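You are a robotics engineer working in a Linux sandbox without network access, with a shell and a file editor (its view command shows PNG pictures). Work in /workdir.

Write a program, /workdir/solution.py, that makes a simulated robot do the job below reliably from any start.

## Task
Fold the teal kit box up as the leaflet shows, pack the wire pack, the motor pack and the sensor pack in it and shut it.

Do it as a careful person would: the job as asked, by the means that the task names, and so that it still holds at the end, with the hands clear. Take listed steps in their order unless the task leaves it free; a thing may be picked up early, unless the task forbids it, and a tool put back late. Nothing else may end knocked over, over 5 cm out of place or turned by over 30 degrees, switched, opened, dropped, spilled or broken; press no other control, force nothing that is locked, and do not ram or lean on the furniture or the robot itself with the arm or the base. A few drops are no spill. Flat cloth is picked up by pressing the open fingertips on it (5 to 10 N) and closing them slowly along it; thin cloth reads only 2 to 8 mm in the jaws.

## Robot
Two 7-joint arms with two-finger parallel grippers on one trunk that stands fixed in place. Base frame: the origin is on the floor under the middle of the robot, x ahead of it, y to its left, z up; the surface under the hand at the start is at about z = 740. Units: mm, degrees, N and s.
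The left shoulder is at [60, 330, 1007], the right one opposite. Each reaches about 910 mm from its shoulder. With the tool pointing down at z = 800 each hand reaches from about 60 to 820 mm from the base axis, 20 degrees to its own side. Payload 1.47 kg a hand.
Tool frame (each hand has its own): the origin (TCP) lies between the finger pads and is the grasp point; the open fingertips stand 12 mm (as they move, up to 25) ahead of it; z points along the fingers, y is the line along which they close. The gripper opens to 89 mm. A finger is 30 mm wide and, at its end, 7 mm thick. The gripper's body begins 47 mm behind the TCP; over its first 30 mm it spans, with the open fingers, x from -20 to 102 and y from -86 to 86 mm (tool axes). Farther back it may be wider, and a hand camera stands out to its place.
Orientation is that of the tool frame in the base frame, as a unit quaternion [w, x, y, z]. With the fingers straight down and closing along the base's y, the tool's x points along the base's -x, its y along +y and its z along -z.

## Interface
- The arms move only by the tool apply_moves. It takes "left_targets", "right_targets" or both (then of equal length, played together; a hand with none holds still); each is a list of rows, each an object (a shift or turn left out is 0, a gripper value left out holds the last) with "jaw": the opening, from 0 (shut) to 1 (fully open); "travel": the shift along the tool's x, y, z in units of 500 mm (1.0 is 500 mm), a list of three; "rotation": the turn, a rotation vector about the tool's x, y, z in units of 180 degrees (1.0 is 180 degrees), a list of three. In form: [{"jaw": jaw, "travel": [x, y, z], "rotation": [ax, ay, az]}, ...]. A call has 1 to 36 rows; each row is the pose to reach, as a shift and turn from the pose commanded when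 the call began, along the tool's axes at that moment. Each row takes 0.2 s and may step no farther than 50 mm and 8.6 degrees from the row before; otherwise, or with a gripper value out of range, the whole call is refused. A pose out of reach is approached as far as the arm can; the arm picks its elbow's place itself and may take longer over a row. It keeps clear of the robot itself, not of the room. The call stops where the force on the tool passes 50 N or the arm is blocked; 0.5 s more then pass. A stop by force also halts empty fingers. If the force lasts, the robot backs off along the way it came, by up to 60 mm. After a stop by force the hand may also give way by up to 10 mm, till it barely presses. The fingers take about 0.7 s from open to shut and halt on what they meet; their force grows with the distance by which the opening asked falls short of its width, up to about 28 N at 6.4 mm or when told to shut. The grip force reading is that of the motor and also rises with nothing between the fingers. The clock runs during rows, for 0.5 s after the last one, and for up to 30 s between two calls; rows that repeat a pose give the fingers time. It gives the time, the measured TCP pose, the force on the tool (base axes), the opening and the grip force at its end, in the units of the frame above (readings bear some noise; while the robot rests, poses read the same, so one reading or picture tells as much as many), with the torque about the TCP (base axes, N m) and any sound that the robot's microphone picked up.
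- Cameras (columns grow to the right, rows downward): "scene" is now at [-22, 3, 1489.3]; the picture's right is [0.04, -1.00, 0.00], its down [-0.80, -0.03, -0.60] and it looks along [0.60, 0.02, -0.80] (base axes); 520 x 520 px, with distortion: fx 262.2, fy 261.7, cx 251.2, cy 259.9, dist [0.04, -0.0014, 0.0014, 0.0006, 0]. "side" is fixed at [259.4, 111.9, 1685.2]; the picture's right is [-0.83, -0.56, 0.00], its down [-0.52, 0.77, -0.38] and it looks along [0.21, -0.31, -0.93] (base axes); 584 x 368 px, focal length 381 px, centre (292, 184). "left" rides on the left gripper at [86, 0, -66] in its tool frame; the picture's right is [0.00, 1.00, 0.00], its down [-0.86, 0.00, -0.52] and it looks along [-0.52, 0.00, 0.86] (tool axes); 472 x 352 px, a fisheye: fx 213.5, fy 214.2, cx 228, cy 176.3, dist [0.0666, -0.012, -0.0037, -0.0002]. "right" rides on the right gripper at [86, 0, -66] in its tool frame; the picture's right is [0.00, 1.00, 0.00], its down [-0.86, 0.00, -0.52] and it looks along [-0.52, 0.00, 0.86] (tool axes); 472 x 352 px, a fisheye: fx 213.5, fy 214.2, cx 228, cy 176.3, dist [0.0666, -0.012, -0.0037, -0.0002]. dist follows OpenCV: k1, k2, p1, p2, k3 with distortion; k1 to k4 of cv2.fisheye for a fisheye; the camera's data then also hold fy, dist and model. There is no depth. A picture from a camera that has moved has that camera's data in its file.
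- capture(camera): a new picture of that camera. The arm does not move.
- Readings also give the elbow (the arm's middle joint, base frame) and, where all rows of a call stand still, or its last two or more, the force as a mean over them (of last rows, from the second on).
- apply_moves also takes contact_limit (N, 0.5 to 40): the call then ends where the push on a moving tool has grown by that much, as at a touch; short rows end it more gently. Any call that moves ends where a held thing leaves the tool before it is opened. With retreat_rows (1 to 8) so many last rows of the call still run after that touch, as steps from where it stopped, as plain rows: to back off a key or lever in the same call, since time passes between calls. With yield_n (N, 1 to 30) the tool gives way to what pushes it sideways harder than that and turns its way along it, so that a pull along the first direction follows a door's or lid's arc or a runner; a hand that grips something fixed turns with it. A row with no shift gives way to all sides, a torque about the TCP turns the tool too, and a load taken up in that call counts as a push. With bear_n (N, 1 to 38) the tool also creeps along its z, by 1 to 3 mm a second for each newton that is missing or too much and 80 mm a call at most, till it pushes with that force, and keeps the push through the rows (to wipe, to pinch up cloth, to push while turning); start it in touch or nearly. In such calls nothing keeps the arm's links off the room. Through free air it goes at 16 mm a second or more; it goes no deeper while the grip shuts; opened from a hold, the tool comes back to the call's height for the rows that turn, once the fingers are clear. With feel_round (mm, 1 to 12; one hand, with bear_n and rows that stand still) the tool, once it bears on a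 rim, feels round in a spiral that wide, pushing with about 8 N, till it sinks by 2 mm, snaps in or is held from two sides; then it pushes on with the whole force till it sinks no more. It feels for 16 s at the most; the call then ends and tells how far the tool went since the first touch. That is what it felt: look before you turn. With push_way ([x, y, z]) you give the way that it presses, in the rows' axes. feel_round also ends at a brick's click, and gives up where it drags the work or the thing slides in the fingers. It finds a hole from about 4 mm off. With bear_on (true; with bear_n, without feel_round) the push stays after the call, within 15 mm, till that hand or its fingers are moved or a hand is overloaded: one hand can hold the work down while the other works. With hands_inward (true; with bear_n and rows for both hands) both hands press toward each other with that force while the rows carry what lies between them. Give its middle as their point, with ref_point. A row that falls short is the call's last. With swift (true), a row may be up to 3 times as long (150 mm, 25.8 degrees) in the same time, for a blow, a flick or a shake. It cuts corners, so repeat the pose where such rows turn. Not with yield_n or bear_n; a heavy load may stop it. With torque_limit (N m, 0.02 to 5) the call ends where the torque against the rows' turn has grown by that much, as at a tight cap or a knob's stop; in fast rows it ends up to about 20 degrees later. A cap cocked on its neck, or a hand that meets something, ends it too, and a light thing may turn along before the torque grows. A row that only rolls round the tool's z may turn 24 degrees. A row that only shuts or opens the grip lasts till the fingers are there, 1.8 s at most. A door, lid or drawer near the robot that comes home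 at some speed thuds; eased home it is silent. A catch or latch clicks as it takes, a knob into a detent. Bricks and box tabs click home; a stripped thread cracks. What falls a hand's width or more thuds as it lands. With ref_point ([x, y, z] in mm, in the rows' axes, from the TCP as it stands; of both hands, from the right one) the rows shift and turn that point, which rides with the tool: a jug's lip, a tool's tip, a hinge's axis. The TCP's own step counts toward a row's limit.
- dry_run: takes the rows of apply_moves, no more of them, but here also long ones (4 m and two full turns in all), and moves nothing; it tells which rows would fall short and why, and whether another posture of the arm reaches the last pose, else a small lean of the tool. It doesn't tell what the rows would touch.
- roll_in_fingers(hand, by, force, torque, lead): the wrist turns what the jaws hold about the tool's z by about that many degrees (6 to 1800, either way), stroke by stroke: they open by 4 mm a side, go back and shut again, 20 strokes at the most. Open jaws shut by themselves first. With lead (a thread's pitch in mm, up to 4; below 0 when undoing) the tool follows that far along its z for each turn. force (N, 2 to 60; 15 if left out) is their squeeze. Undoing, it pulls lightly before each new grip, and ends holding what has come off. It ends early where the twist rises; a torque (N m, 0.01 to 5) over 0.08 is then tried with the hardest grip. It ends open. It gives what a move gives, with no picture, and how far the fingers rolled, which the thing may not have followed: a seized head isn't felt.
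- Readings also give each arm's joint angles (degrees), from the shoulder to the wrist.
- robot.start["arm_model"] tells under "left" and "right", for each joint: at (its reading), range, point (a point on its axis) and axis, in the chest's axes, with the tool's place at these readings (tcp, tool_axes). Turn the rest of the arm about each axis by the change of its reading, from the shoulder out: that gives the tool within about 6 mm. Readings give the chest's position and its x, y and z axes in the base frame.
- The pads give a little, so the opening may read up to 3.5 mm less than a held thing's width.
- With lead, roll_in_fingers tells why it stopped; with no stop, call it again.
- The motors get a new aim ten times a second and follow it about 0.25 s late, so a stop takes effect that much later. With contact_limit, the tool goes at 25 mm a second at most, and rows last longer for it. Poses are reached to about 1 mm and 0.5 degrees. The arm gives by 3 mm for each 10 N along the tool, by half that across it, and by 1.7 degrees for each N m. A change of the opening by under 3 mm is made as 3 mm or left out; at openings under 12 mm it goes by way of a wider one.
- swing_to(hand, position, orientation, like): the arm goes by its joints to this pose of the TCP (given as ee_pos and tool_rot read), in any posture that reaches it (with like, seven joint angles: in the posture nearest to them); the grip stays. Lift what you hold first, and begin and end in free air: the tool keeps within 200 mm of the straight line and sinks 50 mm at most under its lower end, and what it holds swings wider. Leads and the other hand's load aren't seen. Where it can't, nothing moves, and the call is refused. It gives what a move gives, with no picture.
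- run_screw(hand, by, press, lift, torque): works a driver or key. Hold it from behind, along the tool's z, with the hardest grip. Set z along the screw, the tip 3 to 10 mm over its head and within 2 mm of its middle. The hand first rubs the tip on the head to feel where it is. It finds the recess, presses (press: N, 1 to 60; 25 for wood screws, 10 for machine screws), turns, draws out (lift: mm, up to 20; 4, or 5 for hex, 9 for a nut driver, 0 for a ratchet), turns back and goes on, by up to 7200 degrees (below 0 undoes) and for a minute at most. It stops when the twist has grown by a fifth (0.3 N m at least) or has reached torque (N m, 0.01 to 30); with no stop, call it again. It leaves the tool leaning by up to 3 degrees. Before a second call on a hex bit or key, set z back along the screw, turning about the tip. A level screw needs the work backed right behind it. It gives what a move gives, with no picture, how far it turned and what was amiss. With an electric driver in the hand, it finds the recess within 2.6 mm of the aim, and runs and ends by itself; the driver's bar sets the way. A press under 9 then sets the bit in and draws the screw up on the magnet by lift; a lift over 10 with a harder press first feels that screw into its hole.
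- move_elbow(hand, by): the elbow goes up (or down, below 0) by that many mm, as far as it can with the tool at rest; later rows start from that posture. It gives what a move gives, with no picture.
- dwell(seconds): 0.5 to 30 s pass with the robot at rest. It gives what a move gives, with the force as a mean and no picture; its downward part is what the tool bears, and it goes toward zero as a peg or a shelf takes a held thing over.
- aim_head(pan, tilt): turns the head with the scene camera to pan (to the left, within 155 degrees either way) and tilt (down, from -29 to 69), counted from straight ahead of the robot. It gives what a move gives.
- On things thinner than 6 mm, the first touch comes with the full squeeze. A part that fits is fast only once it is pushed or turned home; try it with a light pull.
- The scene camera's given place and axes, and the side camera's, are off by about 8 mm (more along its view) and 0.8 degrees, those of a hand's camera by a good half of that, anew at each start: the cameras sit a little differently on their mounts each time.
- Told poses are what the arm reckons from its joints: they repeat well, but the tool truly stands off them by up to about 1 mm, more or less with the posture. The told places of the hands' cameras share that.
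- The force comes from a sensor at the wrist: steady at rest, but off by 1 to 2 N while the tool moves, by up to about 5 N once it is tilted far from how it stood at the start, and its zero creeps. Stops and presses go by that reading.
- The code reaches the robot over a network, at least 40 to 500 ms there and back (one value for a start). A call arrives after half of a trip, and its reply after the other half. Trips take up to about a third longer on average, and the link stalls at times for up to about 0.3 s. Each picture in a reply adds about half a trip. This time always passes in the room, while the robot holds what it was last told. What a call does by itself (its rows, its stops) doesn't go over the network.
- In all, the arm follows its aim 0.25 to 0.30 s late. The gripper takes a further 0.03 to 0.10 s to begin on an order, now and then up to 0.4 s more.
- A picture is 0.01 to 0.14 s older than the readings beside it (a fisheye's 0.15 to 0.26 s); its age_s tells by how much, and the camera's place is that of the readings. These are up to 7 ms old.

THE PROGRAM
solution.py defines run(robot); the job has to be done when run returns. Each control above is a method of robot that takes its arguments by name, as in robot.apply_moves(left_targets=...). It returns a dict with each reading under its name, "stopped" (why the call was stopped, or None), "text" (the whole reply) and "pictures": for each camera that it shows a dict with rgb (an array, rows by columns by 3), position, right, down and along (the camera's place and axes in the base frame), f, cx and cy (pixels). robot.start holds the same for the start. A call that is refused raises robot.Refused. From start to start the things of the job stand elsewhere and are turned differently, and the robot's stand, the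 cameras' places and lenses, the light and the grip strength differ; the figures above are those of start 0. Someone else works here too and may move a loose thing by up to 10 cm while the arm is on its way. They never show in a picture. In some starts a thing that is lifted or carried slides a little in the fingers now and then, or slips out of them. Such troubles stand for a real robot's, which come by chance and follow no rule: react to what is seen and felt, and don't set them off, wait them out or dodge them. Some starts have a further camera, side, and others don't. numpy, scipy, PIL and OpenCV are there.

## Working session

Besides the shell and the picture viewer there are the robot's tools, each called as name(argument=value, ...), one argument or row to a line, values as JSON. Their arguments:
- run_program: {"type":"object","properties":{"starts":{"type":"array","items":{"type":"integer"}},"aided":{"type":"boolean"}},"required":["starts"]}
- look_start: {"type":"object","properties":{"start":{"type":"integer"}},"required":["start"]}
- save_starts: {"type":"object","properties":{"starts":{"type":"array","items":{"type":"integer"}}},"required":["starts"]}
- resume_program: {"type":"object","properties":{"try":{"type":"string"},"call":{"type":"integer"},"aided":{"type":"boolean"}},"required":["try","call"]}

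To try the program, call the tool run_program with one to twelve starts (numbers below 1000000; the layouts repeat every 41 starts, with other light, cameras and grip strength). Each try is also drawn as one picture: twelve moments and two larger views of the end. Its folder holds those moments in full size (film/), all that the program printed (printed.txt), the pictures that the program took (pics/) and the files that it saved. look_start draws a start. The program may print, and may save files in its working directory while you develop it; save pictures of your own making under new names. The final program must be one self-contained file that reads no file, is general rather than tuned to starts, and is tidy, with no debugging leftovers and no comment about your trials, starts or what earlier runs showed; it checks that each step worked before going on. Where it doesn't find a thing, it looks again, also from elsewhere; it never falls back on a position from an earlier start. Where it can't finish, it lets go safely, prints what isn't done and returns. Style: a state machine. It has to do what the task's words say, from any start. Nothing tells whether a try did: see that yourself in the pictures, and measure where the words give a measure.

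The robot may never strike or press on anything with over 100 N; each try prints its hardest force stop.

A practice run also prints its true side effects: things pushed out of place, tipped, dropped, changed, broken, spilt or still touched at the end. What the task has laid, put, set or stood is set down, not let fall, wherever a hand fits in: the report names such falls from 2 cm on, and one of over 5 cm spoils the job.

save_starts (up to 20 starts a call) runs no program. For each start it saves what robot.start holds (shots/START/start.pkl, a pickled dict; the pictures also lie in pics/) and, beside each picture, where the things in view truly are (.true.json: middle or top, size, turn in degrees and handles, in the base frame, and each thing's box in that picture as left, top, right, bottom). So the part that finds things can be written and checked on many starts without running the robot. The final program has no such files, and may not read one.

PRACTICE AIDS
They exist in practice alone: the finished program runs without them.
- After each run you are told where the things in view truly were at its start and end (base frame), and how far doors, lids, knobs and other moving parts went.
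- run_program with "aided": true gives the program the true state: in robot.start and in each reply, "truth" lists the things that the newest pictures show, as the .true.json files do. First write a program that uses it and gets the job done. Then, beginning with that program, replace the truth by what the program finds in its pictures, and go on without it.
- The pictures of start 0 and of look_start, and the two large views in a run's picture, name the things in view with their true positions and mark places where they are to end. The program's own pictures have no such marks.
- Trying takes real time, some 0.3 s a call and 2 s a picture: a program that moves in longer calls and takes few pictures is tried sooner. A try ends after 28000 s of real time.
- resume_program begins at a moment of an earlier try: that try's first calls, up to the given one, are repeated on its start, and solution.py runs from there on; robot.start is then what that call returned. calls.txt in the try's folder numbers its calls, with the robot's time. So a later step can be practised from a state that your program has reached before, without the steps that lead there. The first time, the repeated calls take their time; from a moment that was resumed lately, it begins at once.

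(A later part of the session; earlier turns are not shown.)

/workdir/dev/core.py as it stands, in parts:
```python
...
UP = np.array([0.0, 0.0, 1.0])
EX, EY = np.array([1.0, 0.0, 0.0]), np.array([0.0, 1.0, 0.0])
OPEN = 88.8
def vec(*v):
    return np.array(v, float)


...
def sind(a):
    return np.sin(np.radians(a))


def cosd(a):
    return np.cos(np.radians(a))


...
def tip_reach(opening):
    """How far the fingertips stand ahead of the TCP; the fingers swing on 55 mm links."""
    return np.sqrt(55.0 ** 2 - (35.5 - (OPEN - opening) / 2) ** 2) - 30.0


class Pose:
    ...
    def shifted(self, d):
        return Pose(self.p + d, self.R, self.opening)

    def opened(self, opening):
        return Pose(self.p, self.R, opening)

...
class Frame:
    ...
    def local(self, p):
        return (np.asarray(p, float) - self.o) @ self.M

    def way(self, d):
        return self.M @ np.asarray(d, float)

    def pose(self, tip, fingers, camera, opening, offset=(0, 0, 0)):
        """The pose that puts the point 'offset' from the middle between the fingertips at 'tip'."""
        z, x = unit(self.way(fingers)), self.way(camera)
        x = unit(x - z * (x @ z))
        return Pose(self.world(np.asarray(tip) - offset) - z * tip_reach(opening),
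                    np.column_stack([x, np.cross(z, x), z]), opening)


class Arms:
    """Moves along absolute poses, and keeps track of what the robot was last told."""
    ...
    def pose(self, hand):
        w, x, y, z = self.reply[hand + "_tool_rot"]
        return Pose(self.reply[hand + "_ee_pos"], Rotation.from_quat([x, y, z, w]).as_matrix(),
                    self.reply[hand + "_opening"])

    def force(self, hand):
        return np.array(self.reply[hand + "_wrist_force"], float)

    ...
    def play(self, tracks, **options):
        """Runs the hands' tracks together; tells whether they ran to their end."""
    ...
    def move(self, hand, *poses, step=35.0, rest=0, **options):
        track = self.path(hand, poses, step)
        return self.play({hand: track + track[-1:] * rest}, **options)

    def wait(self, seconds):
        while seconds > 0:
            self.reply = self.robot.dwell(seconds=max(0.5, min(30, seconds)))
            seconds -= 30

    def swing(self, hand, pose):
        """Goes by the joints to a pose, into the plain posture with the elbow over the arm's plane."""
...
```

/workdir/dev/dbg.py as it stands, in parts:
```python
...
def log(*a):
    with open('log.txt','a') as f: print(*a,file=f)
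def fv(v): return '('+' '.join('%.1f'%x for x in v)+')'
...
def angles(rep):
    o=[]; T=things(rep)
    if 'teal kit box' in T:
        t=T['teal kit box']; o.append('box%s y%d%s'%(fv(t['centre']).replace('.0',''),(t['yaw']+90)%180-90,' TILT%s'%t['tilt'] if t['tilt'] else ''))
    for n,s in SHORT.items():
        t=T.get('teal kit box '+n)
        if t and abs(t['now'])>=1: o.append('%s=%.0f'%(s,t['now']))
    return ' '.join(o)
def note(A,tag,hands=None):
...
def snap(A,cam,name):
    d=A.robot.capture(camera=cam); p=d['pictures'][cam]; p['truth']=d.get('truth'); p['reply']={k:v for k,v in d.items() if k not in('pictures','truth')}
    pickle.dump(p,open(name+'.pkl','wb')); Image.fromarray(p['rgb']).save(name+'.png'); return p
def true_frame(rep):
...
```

```bash
/workdir/L
```

```text
/workdir/runs/013_start22
14s touch | L(0.6 98.6 3.7) F(-0.0 -0.1 0.2) o89 | box(400 -81 741) y3
15s hold | L(0.7 98.4 3.2) F(-2.1 2.0 6.6) o89 | box(400 -82 741) y3
17s hold | L(1.1 97.9 2.7) F(-4.9 5.0 20.7) o89 | box(400 -82 741) y3
18s hold | L(1.1 97.8 2.5) F(-6.4 6.4 33.7) o89 | box(400 -82 741) y3
19s hold | L(1.1 98.3 2.5) F(-2.3 3.6 34.7) o89 | box(400 -82 741) y3
--- push 8 tilt 6 opening 45 out [-1. -0. -0.]
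  table r56.8 z0.9 N0.5 Fz3.8 o45.1 box(400 -82 741) y3
  edge r50.6 z0.5 N7.3 Fz7.6 o46.6 box(400 -82 741) y3
  edge r50.4 z0.5 N7.7 Fz2.6 o46.6 box(400 -82 741) y3
  up2 r49.7 z2.0 N5.6 Fz-0.8 o46.2 box(401 -82 741) y3 RS=2
  up4 r49.2 z3.8 N4.9 Fz-1.1 o45.9 box(401 -82 741) y3 RS=4
  up6 r49.3 z5.7 N4.4 Fz-1.4 o45.9 box(401 -82 741) y3 RS=6
  up8 r49.2 z7.2 N4.5 Fz-1.7 o45.9 box(401 -82 741) y3 RS=8
  up11 r45.3 z11.8 N0.4 Fz-0.2 o45.1 box(401 -82 741) y3
  up14 r44.5 z15.0 N-0.2 Fz-0.2 o45.1 box(401 -82 741) y3
--- push 8 tilt 3 opening 80 out [-1. -0. -0.]
  table r56.5 z0.4 N0.3 Fz2.5 o80.3 box(401 -82 741) y3
  edge r50.6 z0.4 N5.9 Fz4.0 o81.8 box(401 -82 741) y3
  edge r50.2 z0.4 N7.9 Fz2.2 o82.1 box(402 -82 741) y3
  up2 r49.6 z1.4 N6.1 Fz-0.6 o81.0 box(402 -82 741) y3 RS=1
  up4 r49.4 z3.0 N5.7 Fz-1.0 o81.0 box(402 -82 741) y3 RS=3
  up6 r49.4 z5.1 N5.4 Fz-1.3 o81.0 box(402 -82 741) y3 RS=5
  up8 r49.0 z6.9 N5.2 Fz-1.6 o81.0 box(402 -82 741) y3 RS=8
  up11 r48.2 z9.9 N6.3 Fz-1.8 o81.0 box(402 -82 741) y3 RS=11
  up14 r47.7 z12.5 N6.0 Fz-1.9 o81.0 box(402 -82 741) y3 RS=13
--- push 14 tilt 6 opening 45 out [-1. -0. -0.]
  table r56.7 z0.6 N0.1 Fz4.1 o45.1 box(402 -82 741) y3
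  edge r50.7 z0.5 N12.4 Fz11.8 o48.1 box(402 -82 741) y3
  edge r49.9 z0.5 N12.3 Fz7.5 o48.1 box(403 -82 741) y4
  edge r47.7 z0.5 N9.4 Fz0.3 o46.6 box(405 -82 741) y4
  up2 r46.7 z1.6 N10.3 Fz-0.4 o47.4 box(406 -83 741) y5
  up4 r45.9 z3.1 N10.5 Fz-0.6 o47.4 box(406 -83 741) y5 RS=3
  up6 r45.8 z4.6 N9.4 Fz-0.5 o46.6 box(406 -83 741) y5 RS=5
  up8 r45.4 z7.3 N8.8 Fz-0.5 o46.6 box(406 -83 741) y5 RS=8
  up11 r45.3 z10.0 N9.7 Fz-1.0 o47.4 box(406 -83 741) y5 RS=10
  up14 r44.4 z12.6 N9.9 Fz-1.2 o47.4 box(406 -83 741) y5 RS=14
--- push 8 tilt 3 opening 80 out [1. 0. 0.]
  table r56.6 z0.3 N-0.3 Fz0.5 o80.3 box(406 -83 741) y5
  edge r50.5 z1.9 N4.3 Fz-0.4 o81.8 box(406 -83 741) y5 LS=2
  edge r49.2 z1.6 N5.5 Fz0.1 o81.8 box(405 -83 741) y4 LS=1
  edge r48.9 z1.0 N7.1 Fz0.2 o82.1 box(405 -83 741) y4
  up2 r48.1 z2.2 N7.4 Fz-0.5 o82.1 box(404 -83 741) y4 LS=2
  up4 r48.0 z3.4 N6.7 Fz-0.9 o82.1 box(404 -83 741) y4 LS=3
  up6 r47.6 z5.2 N7.7 Fz-0.5 o82.1 box(404 -83 741) y4 LS=5
  up8 r47.5 z6.6 N7.2 Fz-1.3 o82.1 box(404 -83 741) y4 LS=7
  up11 r46.6 z10.1 N7.7 Fz-1.5 o82.1 box(404 -83 741) y4 LS=11
  up14 r45.6 z12.3 N7.7 Fz-1.9 o82.1 box(404 -84 741) y4 LS=14
--- push 8 tilt 20 opening 45 out [1. 0. 0.]
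  table r57.3 z1.5 N-2.1 Fz4.0 o44.8 box(404 -84 741) y4
  edge r49.1 z3.1 N2.8 Fz5.1 o45.5 box(404 -84 741) y4
  edge r46.5 z3.8 N3.1 Fz4.3 o45.5 box(404 -84 741) y4
  edge r42.2 z4.6 N2.1 Fz2.9 o45.1 box(404 -84 741) y4
  up2 r36.5 z4.8 N0.5 Fz0.2 o45.1 box(404 -84 741) y4
  up4 r37.5 z7.3 N0.1 Fz-0.3 o45.1 box(404 -84 741) y4
  up6 r37.0 z9.4 N0.3 Fz-0.5 o45.1 box(404 -84 741) y4
  up8 r36.6 z10.9 N0.2 Fz-0.5 o45.1 box(404 -84 741) y4
  up11 r36.4 z14.5 N0.1 Fz-0.2 o45.1 box(404 -84 741) y4
  up14 r35.1 z17.4 N0.3 Fz-0.1 o45.1 box(404 -84 741) y4
--- push 14 tilt 3 opening 80 out [1. 0. 0.]
  table r56.3 z0.3 N0.0 Fz0.3 o80.3 box(404 -84 741) y4
  edge r49.6 z3.7 N7.3 Fz0.0 o82.1 box(403 -84 741) y3 LS=3
  edge r48.1 z3.9 N10.2 Fz0.0 o82.5 box(402 -84 741) y3 LS=3
  edge r46.8 z3.5 N11.2 Fz0.4 o82.9 box(401 -84 741) y3 LS=3
  up2 r46.0 z4.0 N12.4 Fz0.1 o82.9 box(400 -85 741) y3 LS=4
  up4 r45.6 z6.1 N12.3 Fz-0.5 o82.9 box(400 -85 741) y3 LS=6
  up6 r45.1 z8.4 N12.2 Fz-0.5 o82.9 box(400 -85 741) y3 LS=8
  up8 r44.8 z9.7 N12.2 Fz-0.7 o82.9 box(400 -85 741) y3 LS=10
  up11 r44.3 z12.6 N12.1 Fz-0.8 o82.9 box(400 -85 741) y3 LS=13
  up14 r43.2 z16.2 N11.9 Fz-0.6 o82.9 box(400 -85 741) y3 LS=17
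```

```bash
cd /workdir/dev && cat > e7.py <<'EOF'

DOWN=-UP
def leaning(toward, angle):
    """Direction of the fingers of a hand whose body leans that way."""
    return DOWN*cosd(angle)-np.asarray(toward)*sind(angle)

def pad_pose(B, hinge, out, camera, r, z, opening=80.0, tilt=4.0):
    across = out*cosd(tilt) - UP*sind(tilt)
    return B.pose(hinge + out*r + UP*z, leaning(out,tilt), camera, opening, across*opening/2)

def hold(A,hand,q,force=35,high=90):
    A.move(hand,q.shifted(UP*high),q.shifted(UP*8),step=40)
    A.move(hand,q.shifted(UP*2),step=4); f0=A.force(hand)
    t=q.shifted(-UP*5)
    for i in range(4):
        A.move(hand,t,step=3,rest=1)
        f=A.force(hand)-f0
        if f[2]>force-4: break
        t=t.shifted(vec(f[0]/2.5,f[1]/2.5,-min(7,(force-f[2])/2.0)))
    note(A,'hold',[hand])

def release(A,hand,high=120):
    q=A.pose(hand).opened(A.told[hand].opening)
    A.move(hand,q.shifted(UP*3),step=6)
    A.move(hand,q.shifted(UP*high))

def lift(A,hand,hinge,out,camera,length,push=9,top=40,high=90):
    B=true_frame(A.reply)
    P=lambda r,z: pad_pose(B,hinge,out,camera,r,z)
    A.move(hand,P(length+6,high),P(length+6,8),step=40); 
    A.move(hand,P(length+6,4),rest=1); f0=A.force(hand)
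    A.move(hand,P(length+6,-0.3),step=4)
    def N(): return (A.force(hand)-f0)@B.way(out)
    d=push/2.0
    for i in range(4):
        A.move(hand,P(length-d,-0.3),step=4,rest=1); note(A,'edge',[hand])
        n=N()-0.3*max(0,(A.force(hand)-f0)[2])
        if n>push-1.5: break
        d+=min(4,(push-n)/1.7)
    d+=1
    for z0,z1 in ((0,6),(6,14)):
        A.play({hand:[P(np.sqrt(length**2-z*z)-d,z) for z in np.linspace(z0,z1,5)[1:]]}); note(A,'lift',[hand])
        d+=np.clip((push-1-N())/2,-2,2)
    a0=np.degrees(np.arcsin(14/length))
    A.play({hand:[P((length-d)*cosd(a),(length-d*0.5)*sind(a)) for a in np.linspace(a0,top,8)[1:]]}); note(A,'lifted',[hand])
    return B

def over_pose(B,hinge,out,camera,length,a,end,slide,tilt):
    t=np.clip((a-50)/(end-50),0,1); u=np.clip((a-45)/55,0,1)
    if a<=90: r,z=length*cosd(a)+1.5*sind(a),length*0.62
    else:
        rho=length*(0.62+0.13*(a-90)/(end-90))
        r,z=rho*cosd(a)+1.5*sind(a),1.5+rho*sind(a)-1.5*cosd(a)
    return pad_pose(B,hinge+slide*u,out,camera,r,z,80-58*u,4+(tilt-4)*t)

def side(A,hand,s,wait):
    hinge=vec(86.5*s,-20,0); out=EX*s
    B=lift(A,hand,hinge,out,-EY,50.5)
    O=lambda a: over_pose(B,hinge,out,-EY,50.5,a,137,vec(0,-20,0),15)
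    for rng in ((50,60,70),(80,90,100),(110,120,130,137)):
        A.move(hand,*[O(a) for a in rng],step=12); note(A,'over',[hand])
    A.wait(wait); note(A,'held',[hand])
    A.move(hand,*[O(a) for a in (125,110,95,80,70,60)],step=15); note(A,'rel',[hand])
    A.move(hand,O(60).shifted(UP*60))

def ear(A,hand,sx,sy,end=155):
    B=true_frame(A.reply)
    hinge=vec(88*sx,68*sy,0)
    def at(a,z=8,gap=0):
        t=vec(-sx*sind(a),sy*cosd(a),0); n=vec(sx*cosd(a),sy*sind(a),0)
        corner=vec(7*np.tanh(4*n[0]),15*np.tanh(4*n[1]),0)
        return B.pose(hinge+t*40+n*(1.5+gap)+corner+UP*z,DOWN,EY*sy,0)
    A.move(hand,at(0,90,24),at(0,8,24),step=40); note(A,'ear start',[hand])
    for rng in ((0,20,40),(55,70,85,100),(115,130,145,end)):
        A.move(hand,*[at(a) for a in rng],step=15); note(A,'ear',[hand])
    A.move(hand,at(130),at(110),at(110,90),step=20); note(A,'ear done',[hand])

def run(robot):
    A=Arms(robot); B=true_frame(A.reply)
    A.swing('left',B.pose((0,200,250),DOWN,EX,OPEN))
    A.swing('right',B.pose((-60,-100,250),DOWN,-EY,OPEN))
    hold(A,'left',B.pose((0,88,3),DOWN,EX,OPEN))
    side(A,'right',-1,20)
    side(A,'right',1,45)
    for sx in (1,-1): ear(A,'right',sx,-1)
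    B=true_frame(A.reply)
    hold(A,'right',B.pose((0,-190,3),DOWN,-EY,OPEN),force=25)
    release(A,'left')
    A.move('left',B.pose((0,150,160),DOWN,EY,0))
    for sx in (1,-1): ear(A,'left',sx,1)
    A.move('left',B.pose((0,200,200),DOWN,EY,OPEN))
    snap(A,'left','a'); snap(A,'scene','b')
EOF
cat core.py dbg.py e7.py > ../solution.py
```

```text
(no output)
```

run_program(
  starts=[22],
  aided=true,
)

```text
start 22: the program ran to its end; ended at 175 s after 68 calls; force stops 0; side effects: starter box lid is still touched; picture: runs/014_start22/film.png
truly, at the start (base frame, mm): teal kit box middle [400.0, -81.0, 741.0], turned -177.0 degrees; wire pack middle [312.0, 132.0, 749.0], turned -173.0 degrees; teal kit box inside top [400.0, -83.0, 743.0], turned -177.0 degrees; motor pack middle [325.0, 207.0, 751.0], turned -143.0 degrees; sensor pack middle [463.0, 208.0, 749.0], turned 122.0 degrees; teal kit box back wall middle [405.0, -179.0, 741.0], turned to -0.0 degrees (shut 90.0, open 0.0); teal kit box left back ear middle [517.0, -173.0, 741.0], turned to 0.0 degrees (shut 90.0, open 0.0); teal kit box left side middle [512.0, -76.0, 741.0], turned to -0.0 degrees (shut 90.0, open 0.0); box leaflet middle [683.0, -178.0, 873.0], turned -90.0 degrees; teal kit box lid middle [409.0, -271.0, 741.0], turned to -0.0 degrees (shut 90.0, open 0.0); teal kit box front wall middle [395.0, 16.0, 741.0], turned to -0.0 degrees (shut 90.0, open 0.0); teal kit box left lid wing middle [511.0, -269.0, 741.0], turned to 0.0 degrees (shut 90.0, open 0.0); teal kit box right back ear middle [293.0, -184.0, 741.0], turned to 0.0 degrees (shut 90.0, open 0.0); teal kit box right side middle [288.0, -87.0, 741.0], turned to -0.0 degrees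 (shut 90.0, open 0.0); teal kit box left front ear middle [507.0, 21.0, 741.0], turned to -0.0 degrees (shut 90.0, open 0.0); teal kit box wall top middle [394.0, 45.0, 741.0], turned to -0.0 degrees (shut 90.0, open 0.0)
truly, at the end (base frame, mm): teal kit box middle [415.0, -84.0, 742.0], turned -173.0 degrees; wire pack middle [312.0, 132.0, 749.0], turned -173.0 degrees; teal kit box inside top [415.0, -86.0, 743.0], turned -173.0 degrees; motor pack middle [325.0, 207.0, 751.0], turned -143.0 degrees; sensor pack middle [463.0, 208.0, 749.0], turned 122.0 degrees; teal kit box lid middle [439.0, -272.0, 741.0], turned to 0.0 degrees (shut 90.0, open 0.0); teal kit box lid flap middle [451.0, -359.0, 742.0], turned to 0.1 degrees (shut 90.0, open 0.0); teal kit box back wall middle [427.0, -181.0, 741.0], turned to -0.0 degrees (shut 90.0, open 0.0); teal kit box left lid wing middle [540.0, -262.0, 742.0], turned to 0.1 degrees (shut 90.0, open 0.0); teal kit box right lid wing middle [339.0, -288.0, 742.0], turned to 0.1 degrees (shut 90.0, open 0.0); teal kit box left back ear middle [538.0, -166.0, 742.0], turned to 0.0 degrees (shut 90.0, open 0.0); teal kit box right back ear middle [317.0, -195.0, 746.0], turned to -0.5 degrees (shut 90.0, open 0.0); teal kit box inner wall middle [395.0, 69.0, 742.0], turned to 0.5 degrees (shut 90.0, open 0.0); teal kit box left side middle [526.0, -70.0, 742.0], turned to 0.4 degrees (shut 90.0, open 0.0); teal kit box right side middle [304.0, -99.0, 746.0], turned to 9.7 degrees (shut 90.0, open 0.0); teal kit box wall top middle [399.0, 41.0, 742.0], turned to -0.6 degrees (shut 90.0, open 0.0)
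truly, parts that move: teal kit box back wall turns from 90 (shut) to 0 (open) degrees: -0 at the start, -0 to -0 on the way, -0 at the end; teal kit box left back ear turns from 90 (shut) to 0 (open) degrees: 0 at the start, 0 to 0 on the way, 0 at the end; teal kit box left side turns from 90 (shut) to 0 (open) degrees: -0 at the start, -0 to 15.7 on the way, 0.4 at the end; teal kit box lid turns from 90 (shut) to 0 (open) degrees: -0 at the start, -0 to -0 on the way, 0 at the end; teal kit box front wall turns from 90 (shut) to 0 (open) degrees: -0 at the start, -0 to 0.1 on the way, 0.1 at the end; teal kit box left lid wing turns from 90 (shut) to 0 (open) degrees: 0 at the start, 0 to 0.1 on the way, 0.1 at the end; teal kit box right back ear turns from 90 (shut) to 0 (open) degrees: 0 at the start, -0.6 to 0 on the way, -0.5 at the end; teal kit box right side turns from 90 (shut) to 0 (open) degrees: -0 at the start, -0 to 34.2 on the way, 9.7 at the end
```

```bash
/workdir/L
```

```text
/workdir/runs/014_start22
18s hold | L(-0.3 86.8 2.5) F(-6.6 6.0 35.2) o90 | box(400 -82 741) y3
24s edge | R(-96.3 -19.9 2.8) F(-5.5 -0.2 4.5) o82 | box(401 -82 741) y3
25s edge | R(-95.2 -20.1 2.7) F(-8.9 -0.3 5.7) o82 | box(401 -82 741) y3
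26s edge | R(-94.3 -20.7 2.6) F(-9.8 -0.7 5.3) o83 | box(402 -82 741) y3
28s lift | R(-93.0 -21.5 6.3) F(-6.8 -2.5 -0.8) o81 | box(404 -82 741) y3 RS=4
29s lift | R(-91.0 -21.9 13.8) F(-7.8 -1.8 -1.5) o81 | box(404 -82 741) y4 RS=13
32s lifted | R(-83.8 -21.9 30.4) F(-7.9 -2.2 0.7) o82 | box(404 -82 741) y4 RS=32
33s over | R(-84.6 -29.0 32.8) F(-10.9 -0.3 3.8) o56 | box(415 -83 741) y7 RS=34
34s over | R(-71.8 -40.2 35.1) F(-0.0 -0.1 -0.3) o23 | box(420 -82 741) y8 RS=12
35s over | R(-50.9 -39.7 30.6) F(0.1 -0.0 -0.2) o23 | box(420 -82 741) y8 RS=12
56s held | R(-50.9 -39.7 30.7) F(0.3 -0.0 -0.2) o23 | box(420 -83 741) y8 RS=12
58s rel | R(-81.2 -25.2 34.1) F(0.3 -0.2 0.0) o64 | box(420 -83 741) y8 RS=12
65s edge | R(94.6 -21.4 3.2) F(5.4 -1.1 0.1) o81 | box(418 -83 741) y8 RS=12
66s edge | R(93.0 -22.0 3.7) F(7.2 -1.7 -0.2) o82 | box(417 -84 741) y8 RS=12
67s edge | R(92.2 -22.6 3.7) F(7.9 -2.1 -0.5) o82 | box(416 -84 741) y8 RS=12
68s lift | R(90.9 -23.0 9.7) F(7.8 -2.2 -1.1) o82 | box(416 -84 741) y7 LS=8 RS=12
70s lift | R(88.7 -23.2 17.3) F(7.9 -2.1 -1.8) o82 | box(415 -84 741) y7 LS=16 RS=12
72s lifted | R(76.8 -19.4 31.2) F(0.4 -0.3 -0.4) o80 | box(415 -84 741) y7 RS=12
73s over | R(77.6 -28.3 33.9) F(0.3 0.1 -0.2) o54 | box(415 -84 741) y7 RS=12
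74s over | R(70.7 -39.9 35.7) F(0.5 0.0 -0.3) o23 | box(415 -84 741) y7 RS=12
76s over | R(48.3 -40.2 30.7) F(0.4 -0.3 0.0) o23 | box(415 -84 741) y7 RS=12
122s held | R(48.5 -40.3 30.8) F(0.4 -0.1 -0.1) o23 | box(415 -84 741) y7 RS=12
124s rel | R(80.4 -25.3 33.6) F(0.2 -0.0 -0.1) o64 | box(415 -84 741) y7 RS=12
127s ear start | R(120.2 -108.0 7.8) F(0.3 0.3 0.1) o0 | box(415 -84 741) y7 RS=12
128s ear | R(69.7 -115.0 7.3) F(0.5 -0.3 -0.3) o0 | box(415 -84 741) y7 RS=12
130s ear | R(42.9 -77.6 7.2) F(0.6 -0.4 -0.1) o0 | box(415 -84 741) y7 RS=12
131s ear | R(61.7 -45.9 7.0) F(0.3 -0.1 -0.3) o0 | box(415 -84 741) y7 RS=12
133s ear done | R(43.0 -71.2 89.3) F(0.4 0.1 -0.1) o0 | box(415 -84 741) y7 RS=12
136s ear start | R(-121.8 -108.5 8.4) F(0.2 0.2 0.5) o0 | box(415 -84 741) y7 RS=8
137s ear | R(-70.8 -114.3 7.3) F(0.0 0.0 -0.3) o0 | box(415 -84 741) y7 RS=10
139s ear | R(-45.0 -77.4 7.7) F(0.4 -0.1 -0.1) o0 | box(415 -84 741) y7 RS=10
140s ear | R(-63.2 -46.6 7.4) F(0.4 0.0 -0.1) o0 | box(415 -84 741) y7 RS=10
142s ear done | R(-43.9 -70.9 89.7) F(0.4 0.1 -0.5) o0 | box(415 -84 741) y7 RS=10
148s hold | R(0.7 -190.0 2.3) F(-6.9 0.8 27.0) o90 | box(415 -84 741) y7 RS=10
   ! stopped in row 4 (left hand): the held thing left the tool; the commanded pose is now the measured one
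157s ear start | L(121.1 107.9 7.4) F(-0.4 0.1 -0.2) o0 | box(415 -84 742) y7
159s ear | L(70.9 114.2 7.6) F(-0.1 0.2 -0.3) o0 | box(415 -84 742) y7
160s ear | L(44.1 76.8 8.2) F(0.0 0.3 -0.2) o0 | box(415 -84 742) y7
162s ear | L(62.9 46.5 6.9) F(-0.2 -0.1 -0.3) o0 | box(415 -84 742) y7
164s ear done | L(43.6 70.7 89.9) F(-0.3 -0.1 -0.5) o0 | box(415 -84 742) y7
166s ear start | L(-120.5 107.6 8.1) F(0.6 -0.4 0.5) o0 | box(415 -84 741) y7 RS=8
168s ear | L(-69.9 113.9 7.4) F(-0.2 -0.1 -0.1) o0 | box(415 -84 742) y7 RS=10
169s ear | L(-44.0 77.4 7.3) F(-0.2 -0.1 -0.3) o0 | box(415 -84 742) y7 RS=10
171s ear | L(-62.6 45.8 7.6) F(0.1 -0.2 -0.2) o0 | box(415 -84 742) y7 RS=10
173s ear done | L(-43.7 71.0 90.0) F(-0.2 0.0 0.0) o0 | box(415 -84 742) y7 RS=10
```

```bash
cd /workdir/dev && python - <<'EOF'
s=open('e7.py').read()
open('prim1.py','w').write(s[:s.index('def lift(')])
EOF
cat > e8.py <<'EOF'

def pinch_pose(B,hinge,out,camera,r,z,foot):
    lean=np.degrees(np.arctan2(z-3,r-foot)); w=np.hypot(z-3,r-foot)-7
    return pad_pose(B,hinge,out,camera,r,z,w,-lean)

def crack(A,hand,hinge,out,camera,length,force=22,top=40,slide=14,steps=True):
    B=true_frame(A.reply)
    def nt(tag):
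        q=A.pose(hand); tip=q.p+q.R[:,2]*tip_reach(min(q.opening,OPEN))
        y=q.R[:,1]*np.sign(q.R[:,1]@B.way(out)); c=B.local(tip+y*q.opening/2)-hinge; j=B.local(tip-y*q.opening/2)-hinge; f=(A.force(hand)-f0)@B.M
        log('  %s O(%.1f %.1f) J(%.1f %.1f) N%.1f Fz%.1f o%.1f/%.1f g%.1f'%(tag,c@out,c[2],j@out,j[2],f@out,f[2],q.opening,A.told[hand].opening,A.reply[hand+'_gripper_force']),angles(A.reply))
    P=lambda r,z,t=3.5: pad_pose(B,hinge,out,camera,r,z,86,t)
    A.move(hand,P(length+5,90),P(length+5,8),step=40)
    A.move(hand,P(length+5,4),rest=1); f0=A.force(hand)
    A.move(hand,P(length+5,0),P(length-1,0),step=3); nt('edge')
    q=P(length-1,0,1.0); bias=-UP*5
    for i in range(4):
        A.move(hand,q.shifted(bias),step=3,rest=1); nt('press')
        f=A.force(hand)-f0
        if f[2]>force-3 and np.hypot(f[0],f[1])<4: break
        bias=bias+vec(f[0]/2.5,f[1]/2.5,-min(7,(force-f[2])/2.0))
    foot=length-1-93
    A.move(hand,pinch_pose(B,hinge,out,camera,length-1,1.5,foot+6).shifted(bias),rest=1); nt('squeeze')
    tr=[pinch_pose(B,hinge,out,camera,(length-1)*cosd(a),(length-1)*sind(a)+1.5,foot+6+slide*a/top).shifted(bias) for a in np.linspace(0,top,11)[1:]]
    for k in range(0,10,2 if steps else 10):
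        A.play({hand:tr[k:k+(2 if steps else 10)]}); nt('up')
    q=A.pose(hand)
    A.move(hand,pinch_pose(B,hinge,out,camera,length-3,length*sind(top)+4,foot+6+slide).shifted(bias)); nt('open')
    A.move(hand,A.told[hand].shifted(UP*3-bias),step=6)
    A.move(hand,P(length+5,90)); nt('off')

def run(robot):
    A=Arms(robot); B=true_frame(A.reply)
    A.swing('left',B.pose((0,300,250),DOWN,EX,OPEN))
    A.swing('right',B.pose((-60,-100,250),DOWN,-EY,OPEN))
    crack(A,'right',vec(-86.5,0,0),-EX,-EY,50.5)
    crack(A,'right',vec(86.5,0,0),EX,-EY,50.5,steps=False)
    crack(A,'right',vec(-82,-205,0),-EX,-EY,43,steps=False)
    crack(A,'right',vec(82,-205,0),EX,-EY,43,steps=False,force=16)
    A.move('right',B.pose((0,-250,120),DOWN,EX,OPEN))
    crack(A,'right',vec(0,-256,0),-EY,EX,43)
EOF
cat core.py dbg.py prim1.py e8.py > ../solution.py
```

```text
(no output)
```

run_program(
  starts=[22],
  aided=true,
)

```text
start 22: the program ran to its end; ended at 107 s after 67 calls; force stops 0; side effects: none; picture: runs/015_start22/film.png
truly, at the start (base frame, mm): teal kit box middle [400.0, -81.0, 741.0], turned -177.0 degrees; wire pack middle [312.0, 132.0, 749.0], turned -173.0 degrees; teal kit box inside top [400.0, -83.0, 743.0], turned -177.0 degrees; motor pack middle [325.0, 207.0, 751.0], turned -143.0 degrees; sensor pack middle [463.0, 208.0, 749.0], turned 122.0 degrees; teal kit box back wall middle [405.0, -179.0, 741.0], turned to -0.0 degrees (shut 90.0, open 0.0); teal kit box left back ear middle [517.0, -173.0, 741.0], turned to 0.0 degrees (shut 90.0, open 0.0); teal kit box left side middle [512.0, -76.0, 741.0], turned to -0.0 degrees (shut 90.0, open 0.0); box leaflet middle [683.0, -178.0, 873.0], turned -90.0 degrees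; teal kit box lid middle [409.0, -271.0, 741.0], turned to -0.0 degrees (shut 90.0, open 0.0); teal kit box front wall middle [395.0, 16.0, 741.0], turned to -0.0 degrees (shut 90.0, open 0.0); teal kit box left lid wing middle [511.0, -269.0, 741.0], turned to 0.0 degrees (shut 90.0, open 0.0); teal kit box right back ear middle [293.0, -184.0, 741.0], turned to 0.0 degrees (shut 90.0, open 0.0); teal kit box right side middle [288.0, -87.0, 741.0], turned to -0.0 degrees (shut 90.0, open 0.0); teal kit box left front ear middle [507.0, 21.0, 741.0], turned to -0.0 degrees (shut 90.0, open 0.0); teal kit box wall top middle [394.0, 45.0, 741.0], turned to -0.0 degrees (shut 90.0, open 0.0)
truly, at the end (base frame, mm): teal kit box middle [393.0, -89.0, 742.0], turned -177.0 degrees; wire pack middle [312.0, 132.0, 749.0], turned -173.0 degrees; teal kit box inside top [393.0, -91.0, 743.0], turned -177.0 degrees; motor pack middle [325.0, 207.0, 751.0], turned -143.0 degrees; sensor pack middle [463.0, 208.0, 749.0], turned 122.0 degrees; teal kit box lid flap middle [409.0, -365.0, 745.0], turned to 8.9 degrees (shut 90.0, open 0.0); teal kit box lid middle [404.0, -278.0, 741.0], turned to 0.0 degrees (shut 90.0, open 0.0); teal kit box left lid wing middle [505.0, -275.0, 742.0], turned to 0.1 degrees (shut 90.0, open 0.0); teal kit box right lid wing middle [303.0, -287.0, 744.0], turned to 6.4 degrees (shut 90.0, open 0.0); teal kit box back wall middle [399.0, -186.0, 742.0], turned to -0.0 degrees (shut 90.0, open 0.0); teal kit box left back ear middle [510.0, -179.0, 744.0], turned to 0.1 degrees (shut 90.0, open 0.0); teal kit box right back ear middle [287.0, -192.0, 743.0], turned to 0.0 degrees (shut 90.0, open 0.0); teal kit box left side middle [505.0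, -82.0, 744.0], turned to 5.8 degrees (shut 90.0, open 0.0); teal kit box inner wall middle [384.0, 65.0, 742.0], turned to -0.0 degrees (shut 90.0, open 0.0); teal kit box right side middle [281.0, -95.0, 743.0], turned to 4.1 degrees (shut 90.0, open 0.0); box leaflet middle [683.0, -178.0, 873.0], turned -90.0 degrees
truly, parts that move: teal kit box back wall turns from 90 (shut) to 0 (open) degrees: -0 at the start, -0.1 to -0 on the way, -0 at the end; teal kit box left back ear turns from 90 (shut) to 0 (open) degrees: 0 at the start, 0 to 0.1 on the way, 0.1 at the end; teal kit box left side turns from 90 (shut) to 0 (open) degrees: -0 at the start, -0 to 5.8 on the way, 5.8 at the end; teal kit box lid turns from 90 (shut) to 0 (open) degrees: -0 at the start, -0 to -0 on the way, 0 at the end; teal kit box front wall turns from 90 (shut) to 0 (open) degrees: -0 at the start, -0 to -0 on the way, 0 at the end; teal kit box left lid wing turns from 90 (shut) to 0 (open) degrees: 0 at the start, 0 to 0.2 on the way, 0.1 at the end; teal kit box right back ear turns from 90 (shut) to 0 (open) degrees: 0 at the start, 0 to 0 on the way, 0 at the end; teal kit box right side turns from 90 (shut) to 0 (open) degrees: -0 at the start, -0 to 21.5 on the way, 4.1 at the end
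```

```bash
/workdir/L
```

```text
/workdir/runs/015_start22
  edge O(50.0 0.4) J(-35.6 5.2) N0.3 Fz1.1 o85.8/86.0 g0.0 box(401 -82 742) y3
  press O(50.1 0.5) J(-38.3 2.4) N1.2 Fz10.9 o88.4/86.0 g6.4 box(401 -82 741) y3
  press O(50.1 0.0) J(-39.4 1.6) N4.1 Fz24.1 o89.5/86.0 g11.3 box(401 -82 741) y3
  press O(50.4 -0.0) J(-38.8 2.0) N0.9 Fz19.4 o89.2/86.0 g11.2 box(401 -82 741) y3
  squeeze O(49.8 0.3) J(-33.4 2.5) N-0.4 Fz16.4 o83.2/80.0 g8.2 box(401 -82 741) y3
  up O(49.4 5.5) J(-31.6 2.7) N-0.1 Fz11.4 o81.0/76.9 g10.7 box(401 -82 741) y3 RS=6
  up O(48.3 12.8) J(-28.1 3.1) N0.5 Fz12.0 o77.0/73.4 g10.8 box(401 -82 741) y3 RS=14
  up O(46.3 19.6) J(-25.2 3.5) N1.0 Fz12.3 o73.3/69.6 g9.4 box(401 -82 741) y3 RS=22
  up O(44.0 21.1) J(-20.2 -1.6) N-1.3 Fz3.3 o68.1/65.6 g0.6 box(391 -84 741) y3 RS=4
  up O(40.6 25.4) J(-15.5 -2.3) N-0.8 Fz2.5 o62.5/61.5 g0.2 box(387 -84 741) y4 RS=4
  open O(49.6 28.3) J(-16.2 -2.2) N-1.2 Fz2.8 o72.5/71.5 g1.0 box(387 -84 741) y4 RS=4
  off O(56.4 90.0) J(-29.0 95.4) N0.2 Fz0.0 o85.5/86.0 g0.1 box(387 -84 742) y4 RS=4
  edge O(48.7 0.4) J(-36.6 5.5) N0.6 Fz0.1 o85.5/86.0 g0.5 box(385 -84 741) y4 RS=4
  press O(50.2 0.5) J(-37.5 2.6) N-2.0 Fz9.0 o87.7/86.0 g4.5 box(385 -84 741) y4 RS=4
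  press O(51.3 -0.2) J(-38.2 1.8) N-4.4 Fz19.4 o89.5/86.0 g9.5 box(385 -84 741) y4 RS=4
  press O(50.8 -0.1) J(-38.7 1.5) N-3.7 Fz20.2 o89.5/86.0 g9.1 box(385 -84 741) y4 RS=4
  press O(50.3 -0.1) J(-39.6 0.9) N-2.7 Fz21.0 o89.9/86.0 g9.6 box(385 -84 741) y4 RS=4
  squeeze O(49.9 0.2) J(-34.5 2.5) N-1.9 Fz20.3 o84.4/80.0 g14.2 box(386 -84 741) y4 RS=4
   ! stopped in row 10 (right hand): the held thing left the tool; the commanded pose is now the measured one
  up O(34.1 21.1) J(-22.4 -5.7) N1.4 Fz2.5 o62.5/61.5 g0.0 box(389 -86 741) y4 LS=6 RS=4
  open O(42.2 22.8) J(-24.2 -8.1) N-1.3 Fz3.8 o73.3/71.5 g0.9 box(389 -87 741) y4 LS=6 RS=4
  off O(54.1 88.0) J(-31.3 93.4) N0.3 Fz-0.4 o85.5/86.0 g0.1 box(389 -87 741) y4 LS=6 RS=4
  edge O(43.7 0.5) J(-43.2 5.0) N2.2 Fz3.8 o87.0/86.0 g3.1 box(389 -87 741) y4 LS=6 RS=4
  press O(43.2 0.1) J(-46.3 1.7) N4.4 Fz14.0 o89.5/86.0 g9.7 box(389 -87 742) y4 LS=6 RS=4
  press O(43.1 -0.0) J(-46.4 1.4) N5.3 Fz24.9 o89.5/86.0 g9.7 box(389 -87 742) y4 LS=6 RS=4
  press O(43.3 -0.1) J(-46.2 1.7) N1.2 Fz20.4 o89.5/86.0 g9.9 box(389 -87 742) y4 LS=6 RS=4
  squeeze O(43.0 0.3) J(-39.9 2.8) N0.2 Fz15.9 o82.9/80.0 g7.9 box(389 -87 742) y4 LS=6 RS=4
   ! stopped in row 10 (right hand): the held thing left the tool; the commanded pose is now the measured one
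  up O(35.3 21.5) J(-22.0 -0.6) N0.5 Fz1.7 o61.4/61.1 g0.0 box(382 -88 742) y3 RW=6 LS=6 RS=4
  open O(42.4 25.5) J(-23.0 -0.2) N-1.0 Fz3.1 o70.3/69.6 g1.1 box(382 -88 742) y3 RW=6 LS=6 RS=4
  off O(48.2 89.1) J(-37.4 94.7) N0.5 Fz-0.2 o85.8/86.0 g0.0 box(382 -88 742) y3 RW=6 LS=6 RS=4
  edge O(41.9 0.5) J(-43.7 5.6) N-0.0 Fz0.1 o85.8/86.0 g0.0 box(382 -88 742) y3 RW=6 LS=6 RS=4
  press O(43.9 0.3) J(-44.1 2.5) N-2.4 Fz9.7 o88.1/86.0 g4.7 box(382 -88 742) y3 RW=6 LS=6 RS=4
  press O(44.3 -0.1) J(-45.2 1.9) N-3.5 Fz15.7 o89.5/86.0 g8.9 box(382 -88 742) y3 RW=6 LS=6 RS=4
  squeeze O(43.4 0.4) J(-40.5 2.6) N-4.5 Fz14.1 o84.0/80.0 g11.8 box(383 -88 742) y3 RW=6 LS=6 RS=4
  up O(32.1 21.7) J(-24.8 -1.3) N0.1 Fz2.2 o61.4/61.1 g0.1 box(394 -89 742) y4 RW=6 LS=6 RS=4
  open O(38.8 24.2) J(-26.8 -2.1) N-1.3 Fz2.9 o70.7/69.6 g1.0 box(394 -88 742) y4 RW=6 LS=6 RS=4
  off O(47.7 90.4) J(-38.0 95.2) N-0.1 Fz-0.6 o85.8/86.0 g0.0 box(394 -88 742) y4 RW=6 LS=6 RS=4
  edge O(42.0 0.4) J(-43.6 5.6) N0.8 Fz0.5 o85.8/86.0 g0.7 box(394 -88 742) y4 RW=6 LS=6 RS=4
  press O(42.5 0.4) J(-46.3 2.2) N-0.6 Fz12.9 o88.8/86.0 g7.0 box(394 -88 742) y4 RW=6 LS=6 RS=4
  press O(43.3 -0.2) J(-46.5 1.6) N-0.0 Fz27.2 o89.9/86.0 g11.8 box(394 -88 742) y4 RW=6 LS=6 RS=4
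  press O(42.9 0.3) J(-46.3 2.1) N0.2 Fz14.6 o89.2/86.0 g7.6 box(394 -88 742) y4 RW=6 LS=6 RS=4
  press O(43.4 -0.2) J(-46.4 1.6) N0.1 Fz26.2 o89.9/86.0 g11.6 box(394 -88 742) y4 RW=6 LS=6 RS=4
  squeeze O(42.2 0.5) J(-41.8 2.7) N-3.2 Fz19.8 o84.0/80.0 g12.5 box(394 -88 742) y4 RW=6 LS=6 RS=4
  up O(41.9 4.8) J(-40.2 2.6) N-0.9 Fz14.6 o82.1/76.9 g13.0 box(394 -88 742) y4 FLAP=6 RW=6 LS=6 RS=4
  up O(40.7 10.3) J(-36.2 2.7) N-0.8 Fz15.0 o77.3/73.4 g11.0 box(394 -88 742) y4 FLAP=13 RW=6 LS=6 RS=4
  up O(38.8 16.8) J(-34.0 3.4) N1.1 Fz15.9 o74.0/69.6 g11.9 box(394 -88 742) y4 FLAP=22 RW=6 LS=6 RS=4
  up O(37.3 20.3) J(-29.7 1.5) N4.3 Fz15.9 o69.6/65.5 g12.0 box(394 -88 742) y4 FLAP=27 RW=6 LS=6 RS=4
   ! stopped in row 2 (right hand): the held thing left the tool; the commanded pose is now the measured one
  up O(31.9 17.9) J(-26.3 -4.7) N0.2 Fz2.3 o62.5/61.1 g0.0 box(393 -88 742) y3 FLAP=9 RW=6 LS=6 RS=4
  open O(39.1 22.0) J(-26.7 -3.9) N-1.6 Fz2.7 o70.7/69.6 g0.6 box(393 -88 742) y3 FLAP=9 RW=6 LS=6 RS=4
  off O(47.8 89.7) J(-37.8 95.5) N0.4 Fz-0.5 o85.8/86.0 g0.1 box(393 -89 742) y3 FLAP=9 RW=6 LS=6 RS=4
```

```bash
cd /workdir/dev && cat > e9.py <<'EOF'

def run(robot):
    A=Arms(robot); B=true_frame(A.reply)
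    A.swing('left',B.pose((0,300,250),DOWN,EX,OPEN))
    A.swing('right',B.pose((0,-400,200),DOWN,-EY,OPEN))
    hand='right'
    for op,lean in ((60,4),(60,12),(60,25),(25,25),(0,25)):
        P=lambda z: pad_pose(B,vec(30,-380,0),-EX,-EY,0,z+7*sind(lean),op,lean)
        A.move(hand,P(40),P(4),rest=1); f0=A.force(hand); log('op',op,'lean',lean)
        for z in (-1,-3,-6,-10):
            A.move(hand,P(z),step=4,rest=1); q=A.pose(hand); f=(A.force(hand)-f0)@B.M
            log('  z',z,'off',fv((q.p-P(0).p)@B.M),'F',fv(f),'o%.1f g%.1f'%(q.opening,A.reply['right_gripper_force']))
        if lean==25 and op==60: snap(A,'right','a')
        A.move(hand,P(30))
        if lean==25 and op==60: snap(A,'right','b')
EOF
cat core.py dbg.py prim1.py e9.py > ../solution.py
```

```text
(no output)
```

run_program(
  starts=[22],
  aided=true,
)

```text
start 22: the program ran to its end; ended at 47 s after 34 calls; force stops 0; side effects: none; picture: runs/016_start22/film.png
truly, at the start (base frame, mm): teal kit box middle [400.0, -81.0, 741.0], turned -177.0 degrees; wire pack middle [312.0, 132.0, 749.0], turned -173.0 degrees; teal kit box inside top [400.0, -83.0, 743.0], turned -177.0 degrees; motor pack middle [325.0, 207.0, 751.0], turned -143.0 degrees; sensor pack middle [463.0, 208.0, 749.0], turned 122.0 degrees; teal kit box back wall middle [405.0, -179.0, 741.0], turned to -0.0 degrees (shut 90.0, open 0.0); teal kit box left back ear middle [517.0, -173.0, 741.0], turned to 0.0 degrees (shut 90.0, open 0.0); teal kit box left side middle [512.0, -76.0, 741.0], turned to -0.0 degrees (shut 90.0, open 0.0); box leaflet middle [683.0, -178.0, 873.0], turned -90.0 degrees; teal kit box lid middle [409.0, -271.0, 741.0], turned to -0.0 degrees (shut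 90.0, open 0.0); teal kit box front wall middle [395.0, 16.0, 741.0], turned to -0.0 degrees (shut 90.0, open 0.0); teal kit box left lid wing middle [511.0, -269.0, 741.0], turned to 0.0 degrees (shut 90.0, open 0.0); teal kit box right back ear middle [293.0, -184.0, 741.0], turned to 0.0 degrees (shut 90.0, open 0.0); teal kit box right side middle [288.0, -87.0, 741.0], turned to -0.0 degrees (shut 90.0, open 0.0); teal kit box left front ear middle [507.0, 21.0, 741.0], turned to -0.0 degrees (shut 90.0, open 0.0); teal kit box wall top middle [394.0, 45.0, 741.0], turned to -0.0 degrees (shut 90.0, open 0.0)
truly, at the end (base frame, mm): teal kit box middle [400.0, -81.0, 741.0], turned -177.0 degrees; wire pack middle [312.0, 132.0, 749.0], turned -173.0 degrees; teal kit box inside top [400.0, -83.0, 743.0], turned -177.0 degrees; motor pack middle [325.0, 207.0, 751.0], turned -143.0 degrees; sensor pack middle [463.0, 208.0, 749.0], turned 122.0 degrees; teal kit box lid flap middle [414.0, -358.0, 741.0], turned to 0.0 degrees (shut 90.0, open 0.0); teal kit box lid middle [409.0, -271.0, 741.0], turned to -0.0 degrees (shut 90.0, open 0.0); teal kit box left lid wing middle [511.0, -269.0, 741.0], turned to 0.0 degrees (shut 90.0, open 0.0); teal kit box right lid wing middle [309.0, -279.0, 741.0], turned to 0.0 degrees (shut 90.0, open 0.0); teal kit box back wall middle [405.0, -179.0, 741.0], turned to -0.0 degrees (shut 90.0, open 0.0); teal kit box inner wall middle [392.0, 73.0, 741.0], turned to -0.0 degrees (shut 90.0, open 0.0); teal kit box left back ear middle [517.0, -173.0, 741.0], turned to 0.0 degrees (shut 90.0, open 0.0); teal kit box wall top middle [394.0, 45.0, 741.0], turned to -0.0 degrees (shut 90.0, open 0.0); teal kit box right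 back ear middle [293.0, -184.0, 741.0], turned to 0.0 degrees (shut 90.0, open 0.0); teal kit box front wall middle [395.0, 16.0, 741.0], turned to -0.0 degrees (shut 90.0, open 0.0); teal kit box right front ear middle [283.0, 10.0, 741.0], turned to -0.0 degrees (shut 90.0, open 0.0)
truly, parts that move: teal kit box back wall turns from 90 (shut) to 0 (open) degrees: -0 at the start, -0 to -0 on the way, -0 at the end; teal kit box left back ear turns from 90 (shut) to 0 (open) degrees: 0 at the start, 0 to 0 on the way, 0 at the end; teal kit box left side turns from 90 (shut) to 0 (open) degrees: -0 at the start, -0 to -0 on the way, -0 at the end; teal kit box lid turns from 90 (shut) to 0 (open) degrees: -0 at the start, -0 to -0 on the way, -0 at the end; teal kit box front wall turns from 90 (shut) to 0 (open) degrees: -0 at the start, -0 to -0 on the way, -0 at the end; teal kit box left lid wing turns from 90 (shut) to 0 (open) degrees: 0 at the start, 0 to 0 on the way, 0 at the end; teal kit box right back ear turns from 90 (shut) to 0 (open) degrees: 0 at the start, 0 to 0 on the way, 0 at the end; teal kit box right side turns from 90 (shut) to 0 (open) degrees: -0 at the start, -0 to -0 on the way, -0 at the end
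```

```bash
/workdir/L; cd /workdir; python -c "
from PIL import Image
import glob
d=sorted(glob.glob('runs/*'))[-1]
a,b=Image.open(d+'/a.png'),Image.open(d+'/b.png')
o=Image.new('RGB',(944,352)); o.paste(a,(0,0)); o.paste(b,(472,0)); o.resize((1416,528)).save('v/t.png')"
```

```text
/workdir/runs/016_start22
op 60 lean 4
  z -1 off (-0.3 -0.4 -0.5) F (0.6 0.1 2.2) o60.3 g0.1
  z -3 off (-0.6 -0.4 -1.0) F (-1.1 0.5 6.2) o61.0 g1.1
  z -6 off (-1.5 -0.3 -1.8) F (-3.5 1.3 11.1) o62.2 g3.6
  z -10 off (-3.4 -0.5 -3.8) F (-8.3 2.4 18.0) o64.0 g7.7
op 60 lean 12
  z -1 off (-0.4 -0.4 -0.7) F (-0.6 0.4 2.7) o60.7 g0.2
  z -3 off (-0.5 -0.4 -1.1) F (-2.2 1.1 6.6) o61.0 g1.8
  z -6 off (-1.5 -0.5 -2.2) F (-4.9 1.8 10.5) o62.5 g3.5
  z -10 off (-1.3 -0.8 -8.8) F (-3.4 -0.5 5.2) o61.4 g2.5
op 60 lean 25
  z -1 off (-0.4 0.1 -0.9) F (0.5 -0.4 2.2) o59.9 g0.0
  z -3 off (-2.8 -0.2 -4.1) F (-2.3 -0.4 4.5) o61.0 g1.7
  z -6 off (-2.6 -0.1 -7.0) F (-2.3 -0.2 3.9) o61.0 g0.9
  z -10 off (-2.3 0.6 -10.8) F (-1.7 -0.4 3.6) o61.4 g0.9
op 25 lean 25
  z -1 off (-0.9 0.2 -0.6) F (-1.6 0.6 4.6) o25.2 g0.1
  z -3 off (-1.9 0.6 -1.6) F (-4.7 0.9 8.5) o25.5 g0.5
  z -6 off (-2.0 0.2 -5.5) F (-2.9 0.2 5.3) o25.9 g0.5
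  z -10 off (-1.7 0.6 -9.3) F (-2.4 0.1 4.0) o26.3 g1.0
op 0 lean 25
  z -1 off (-1.0 -0.6 -0.9) F (0.0 0.2 0.0) o0.0 g20.1
  z -3 off (-1.1 -0.5 -1.1) F (-1.7 1.2 5.3) o0.0 g20.5
  z -6 off (-1.1 -0.3 -1.2) F (-4.4 2.2 14.3) o0.0 g19.9
  z -10 off (-1.2 -0.2 -1.4) F (-8.0 3.2 27.0) o0.0 g19.8
```

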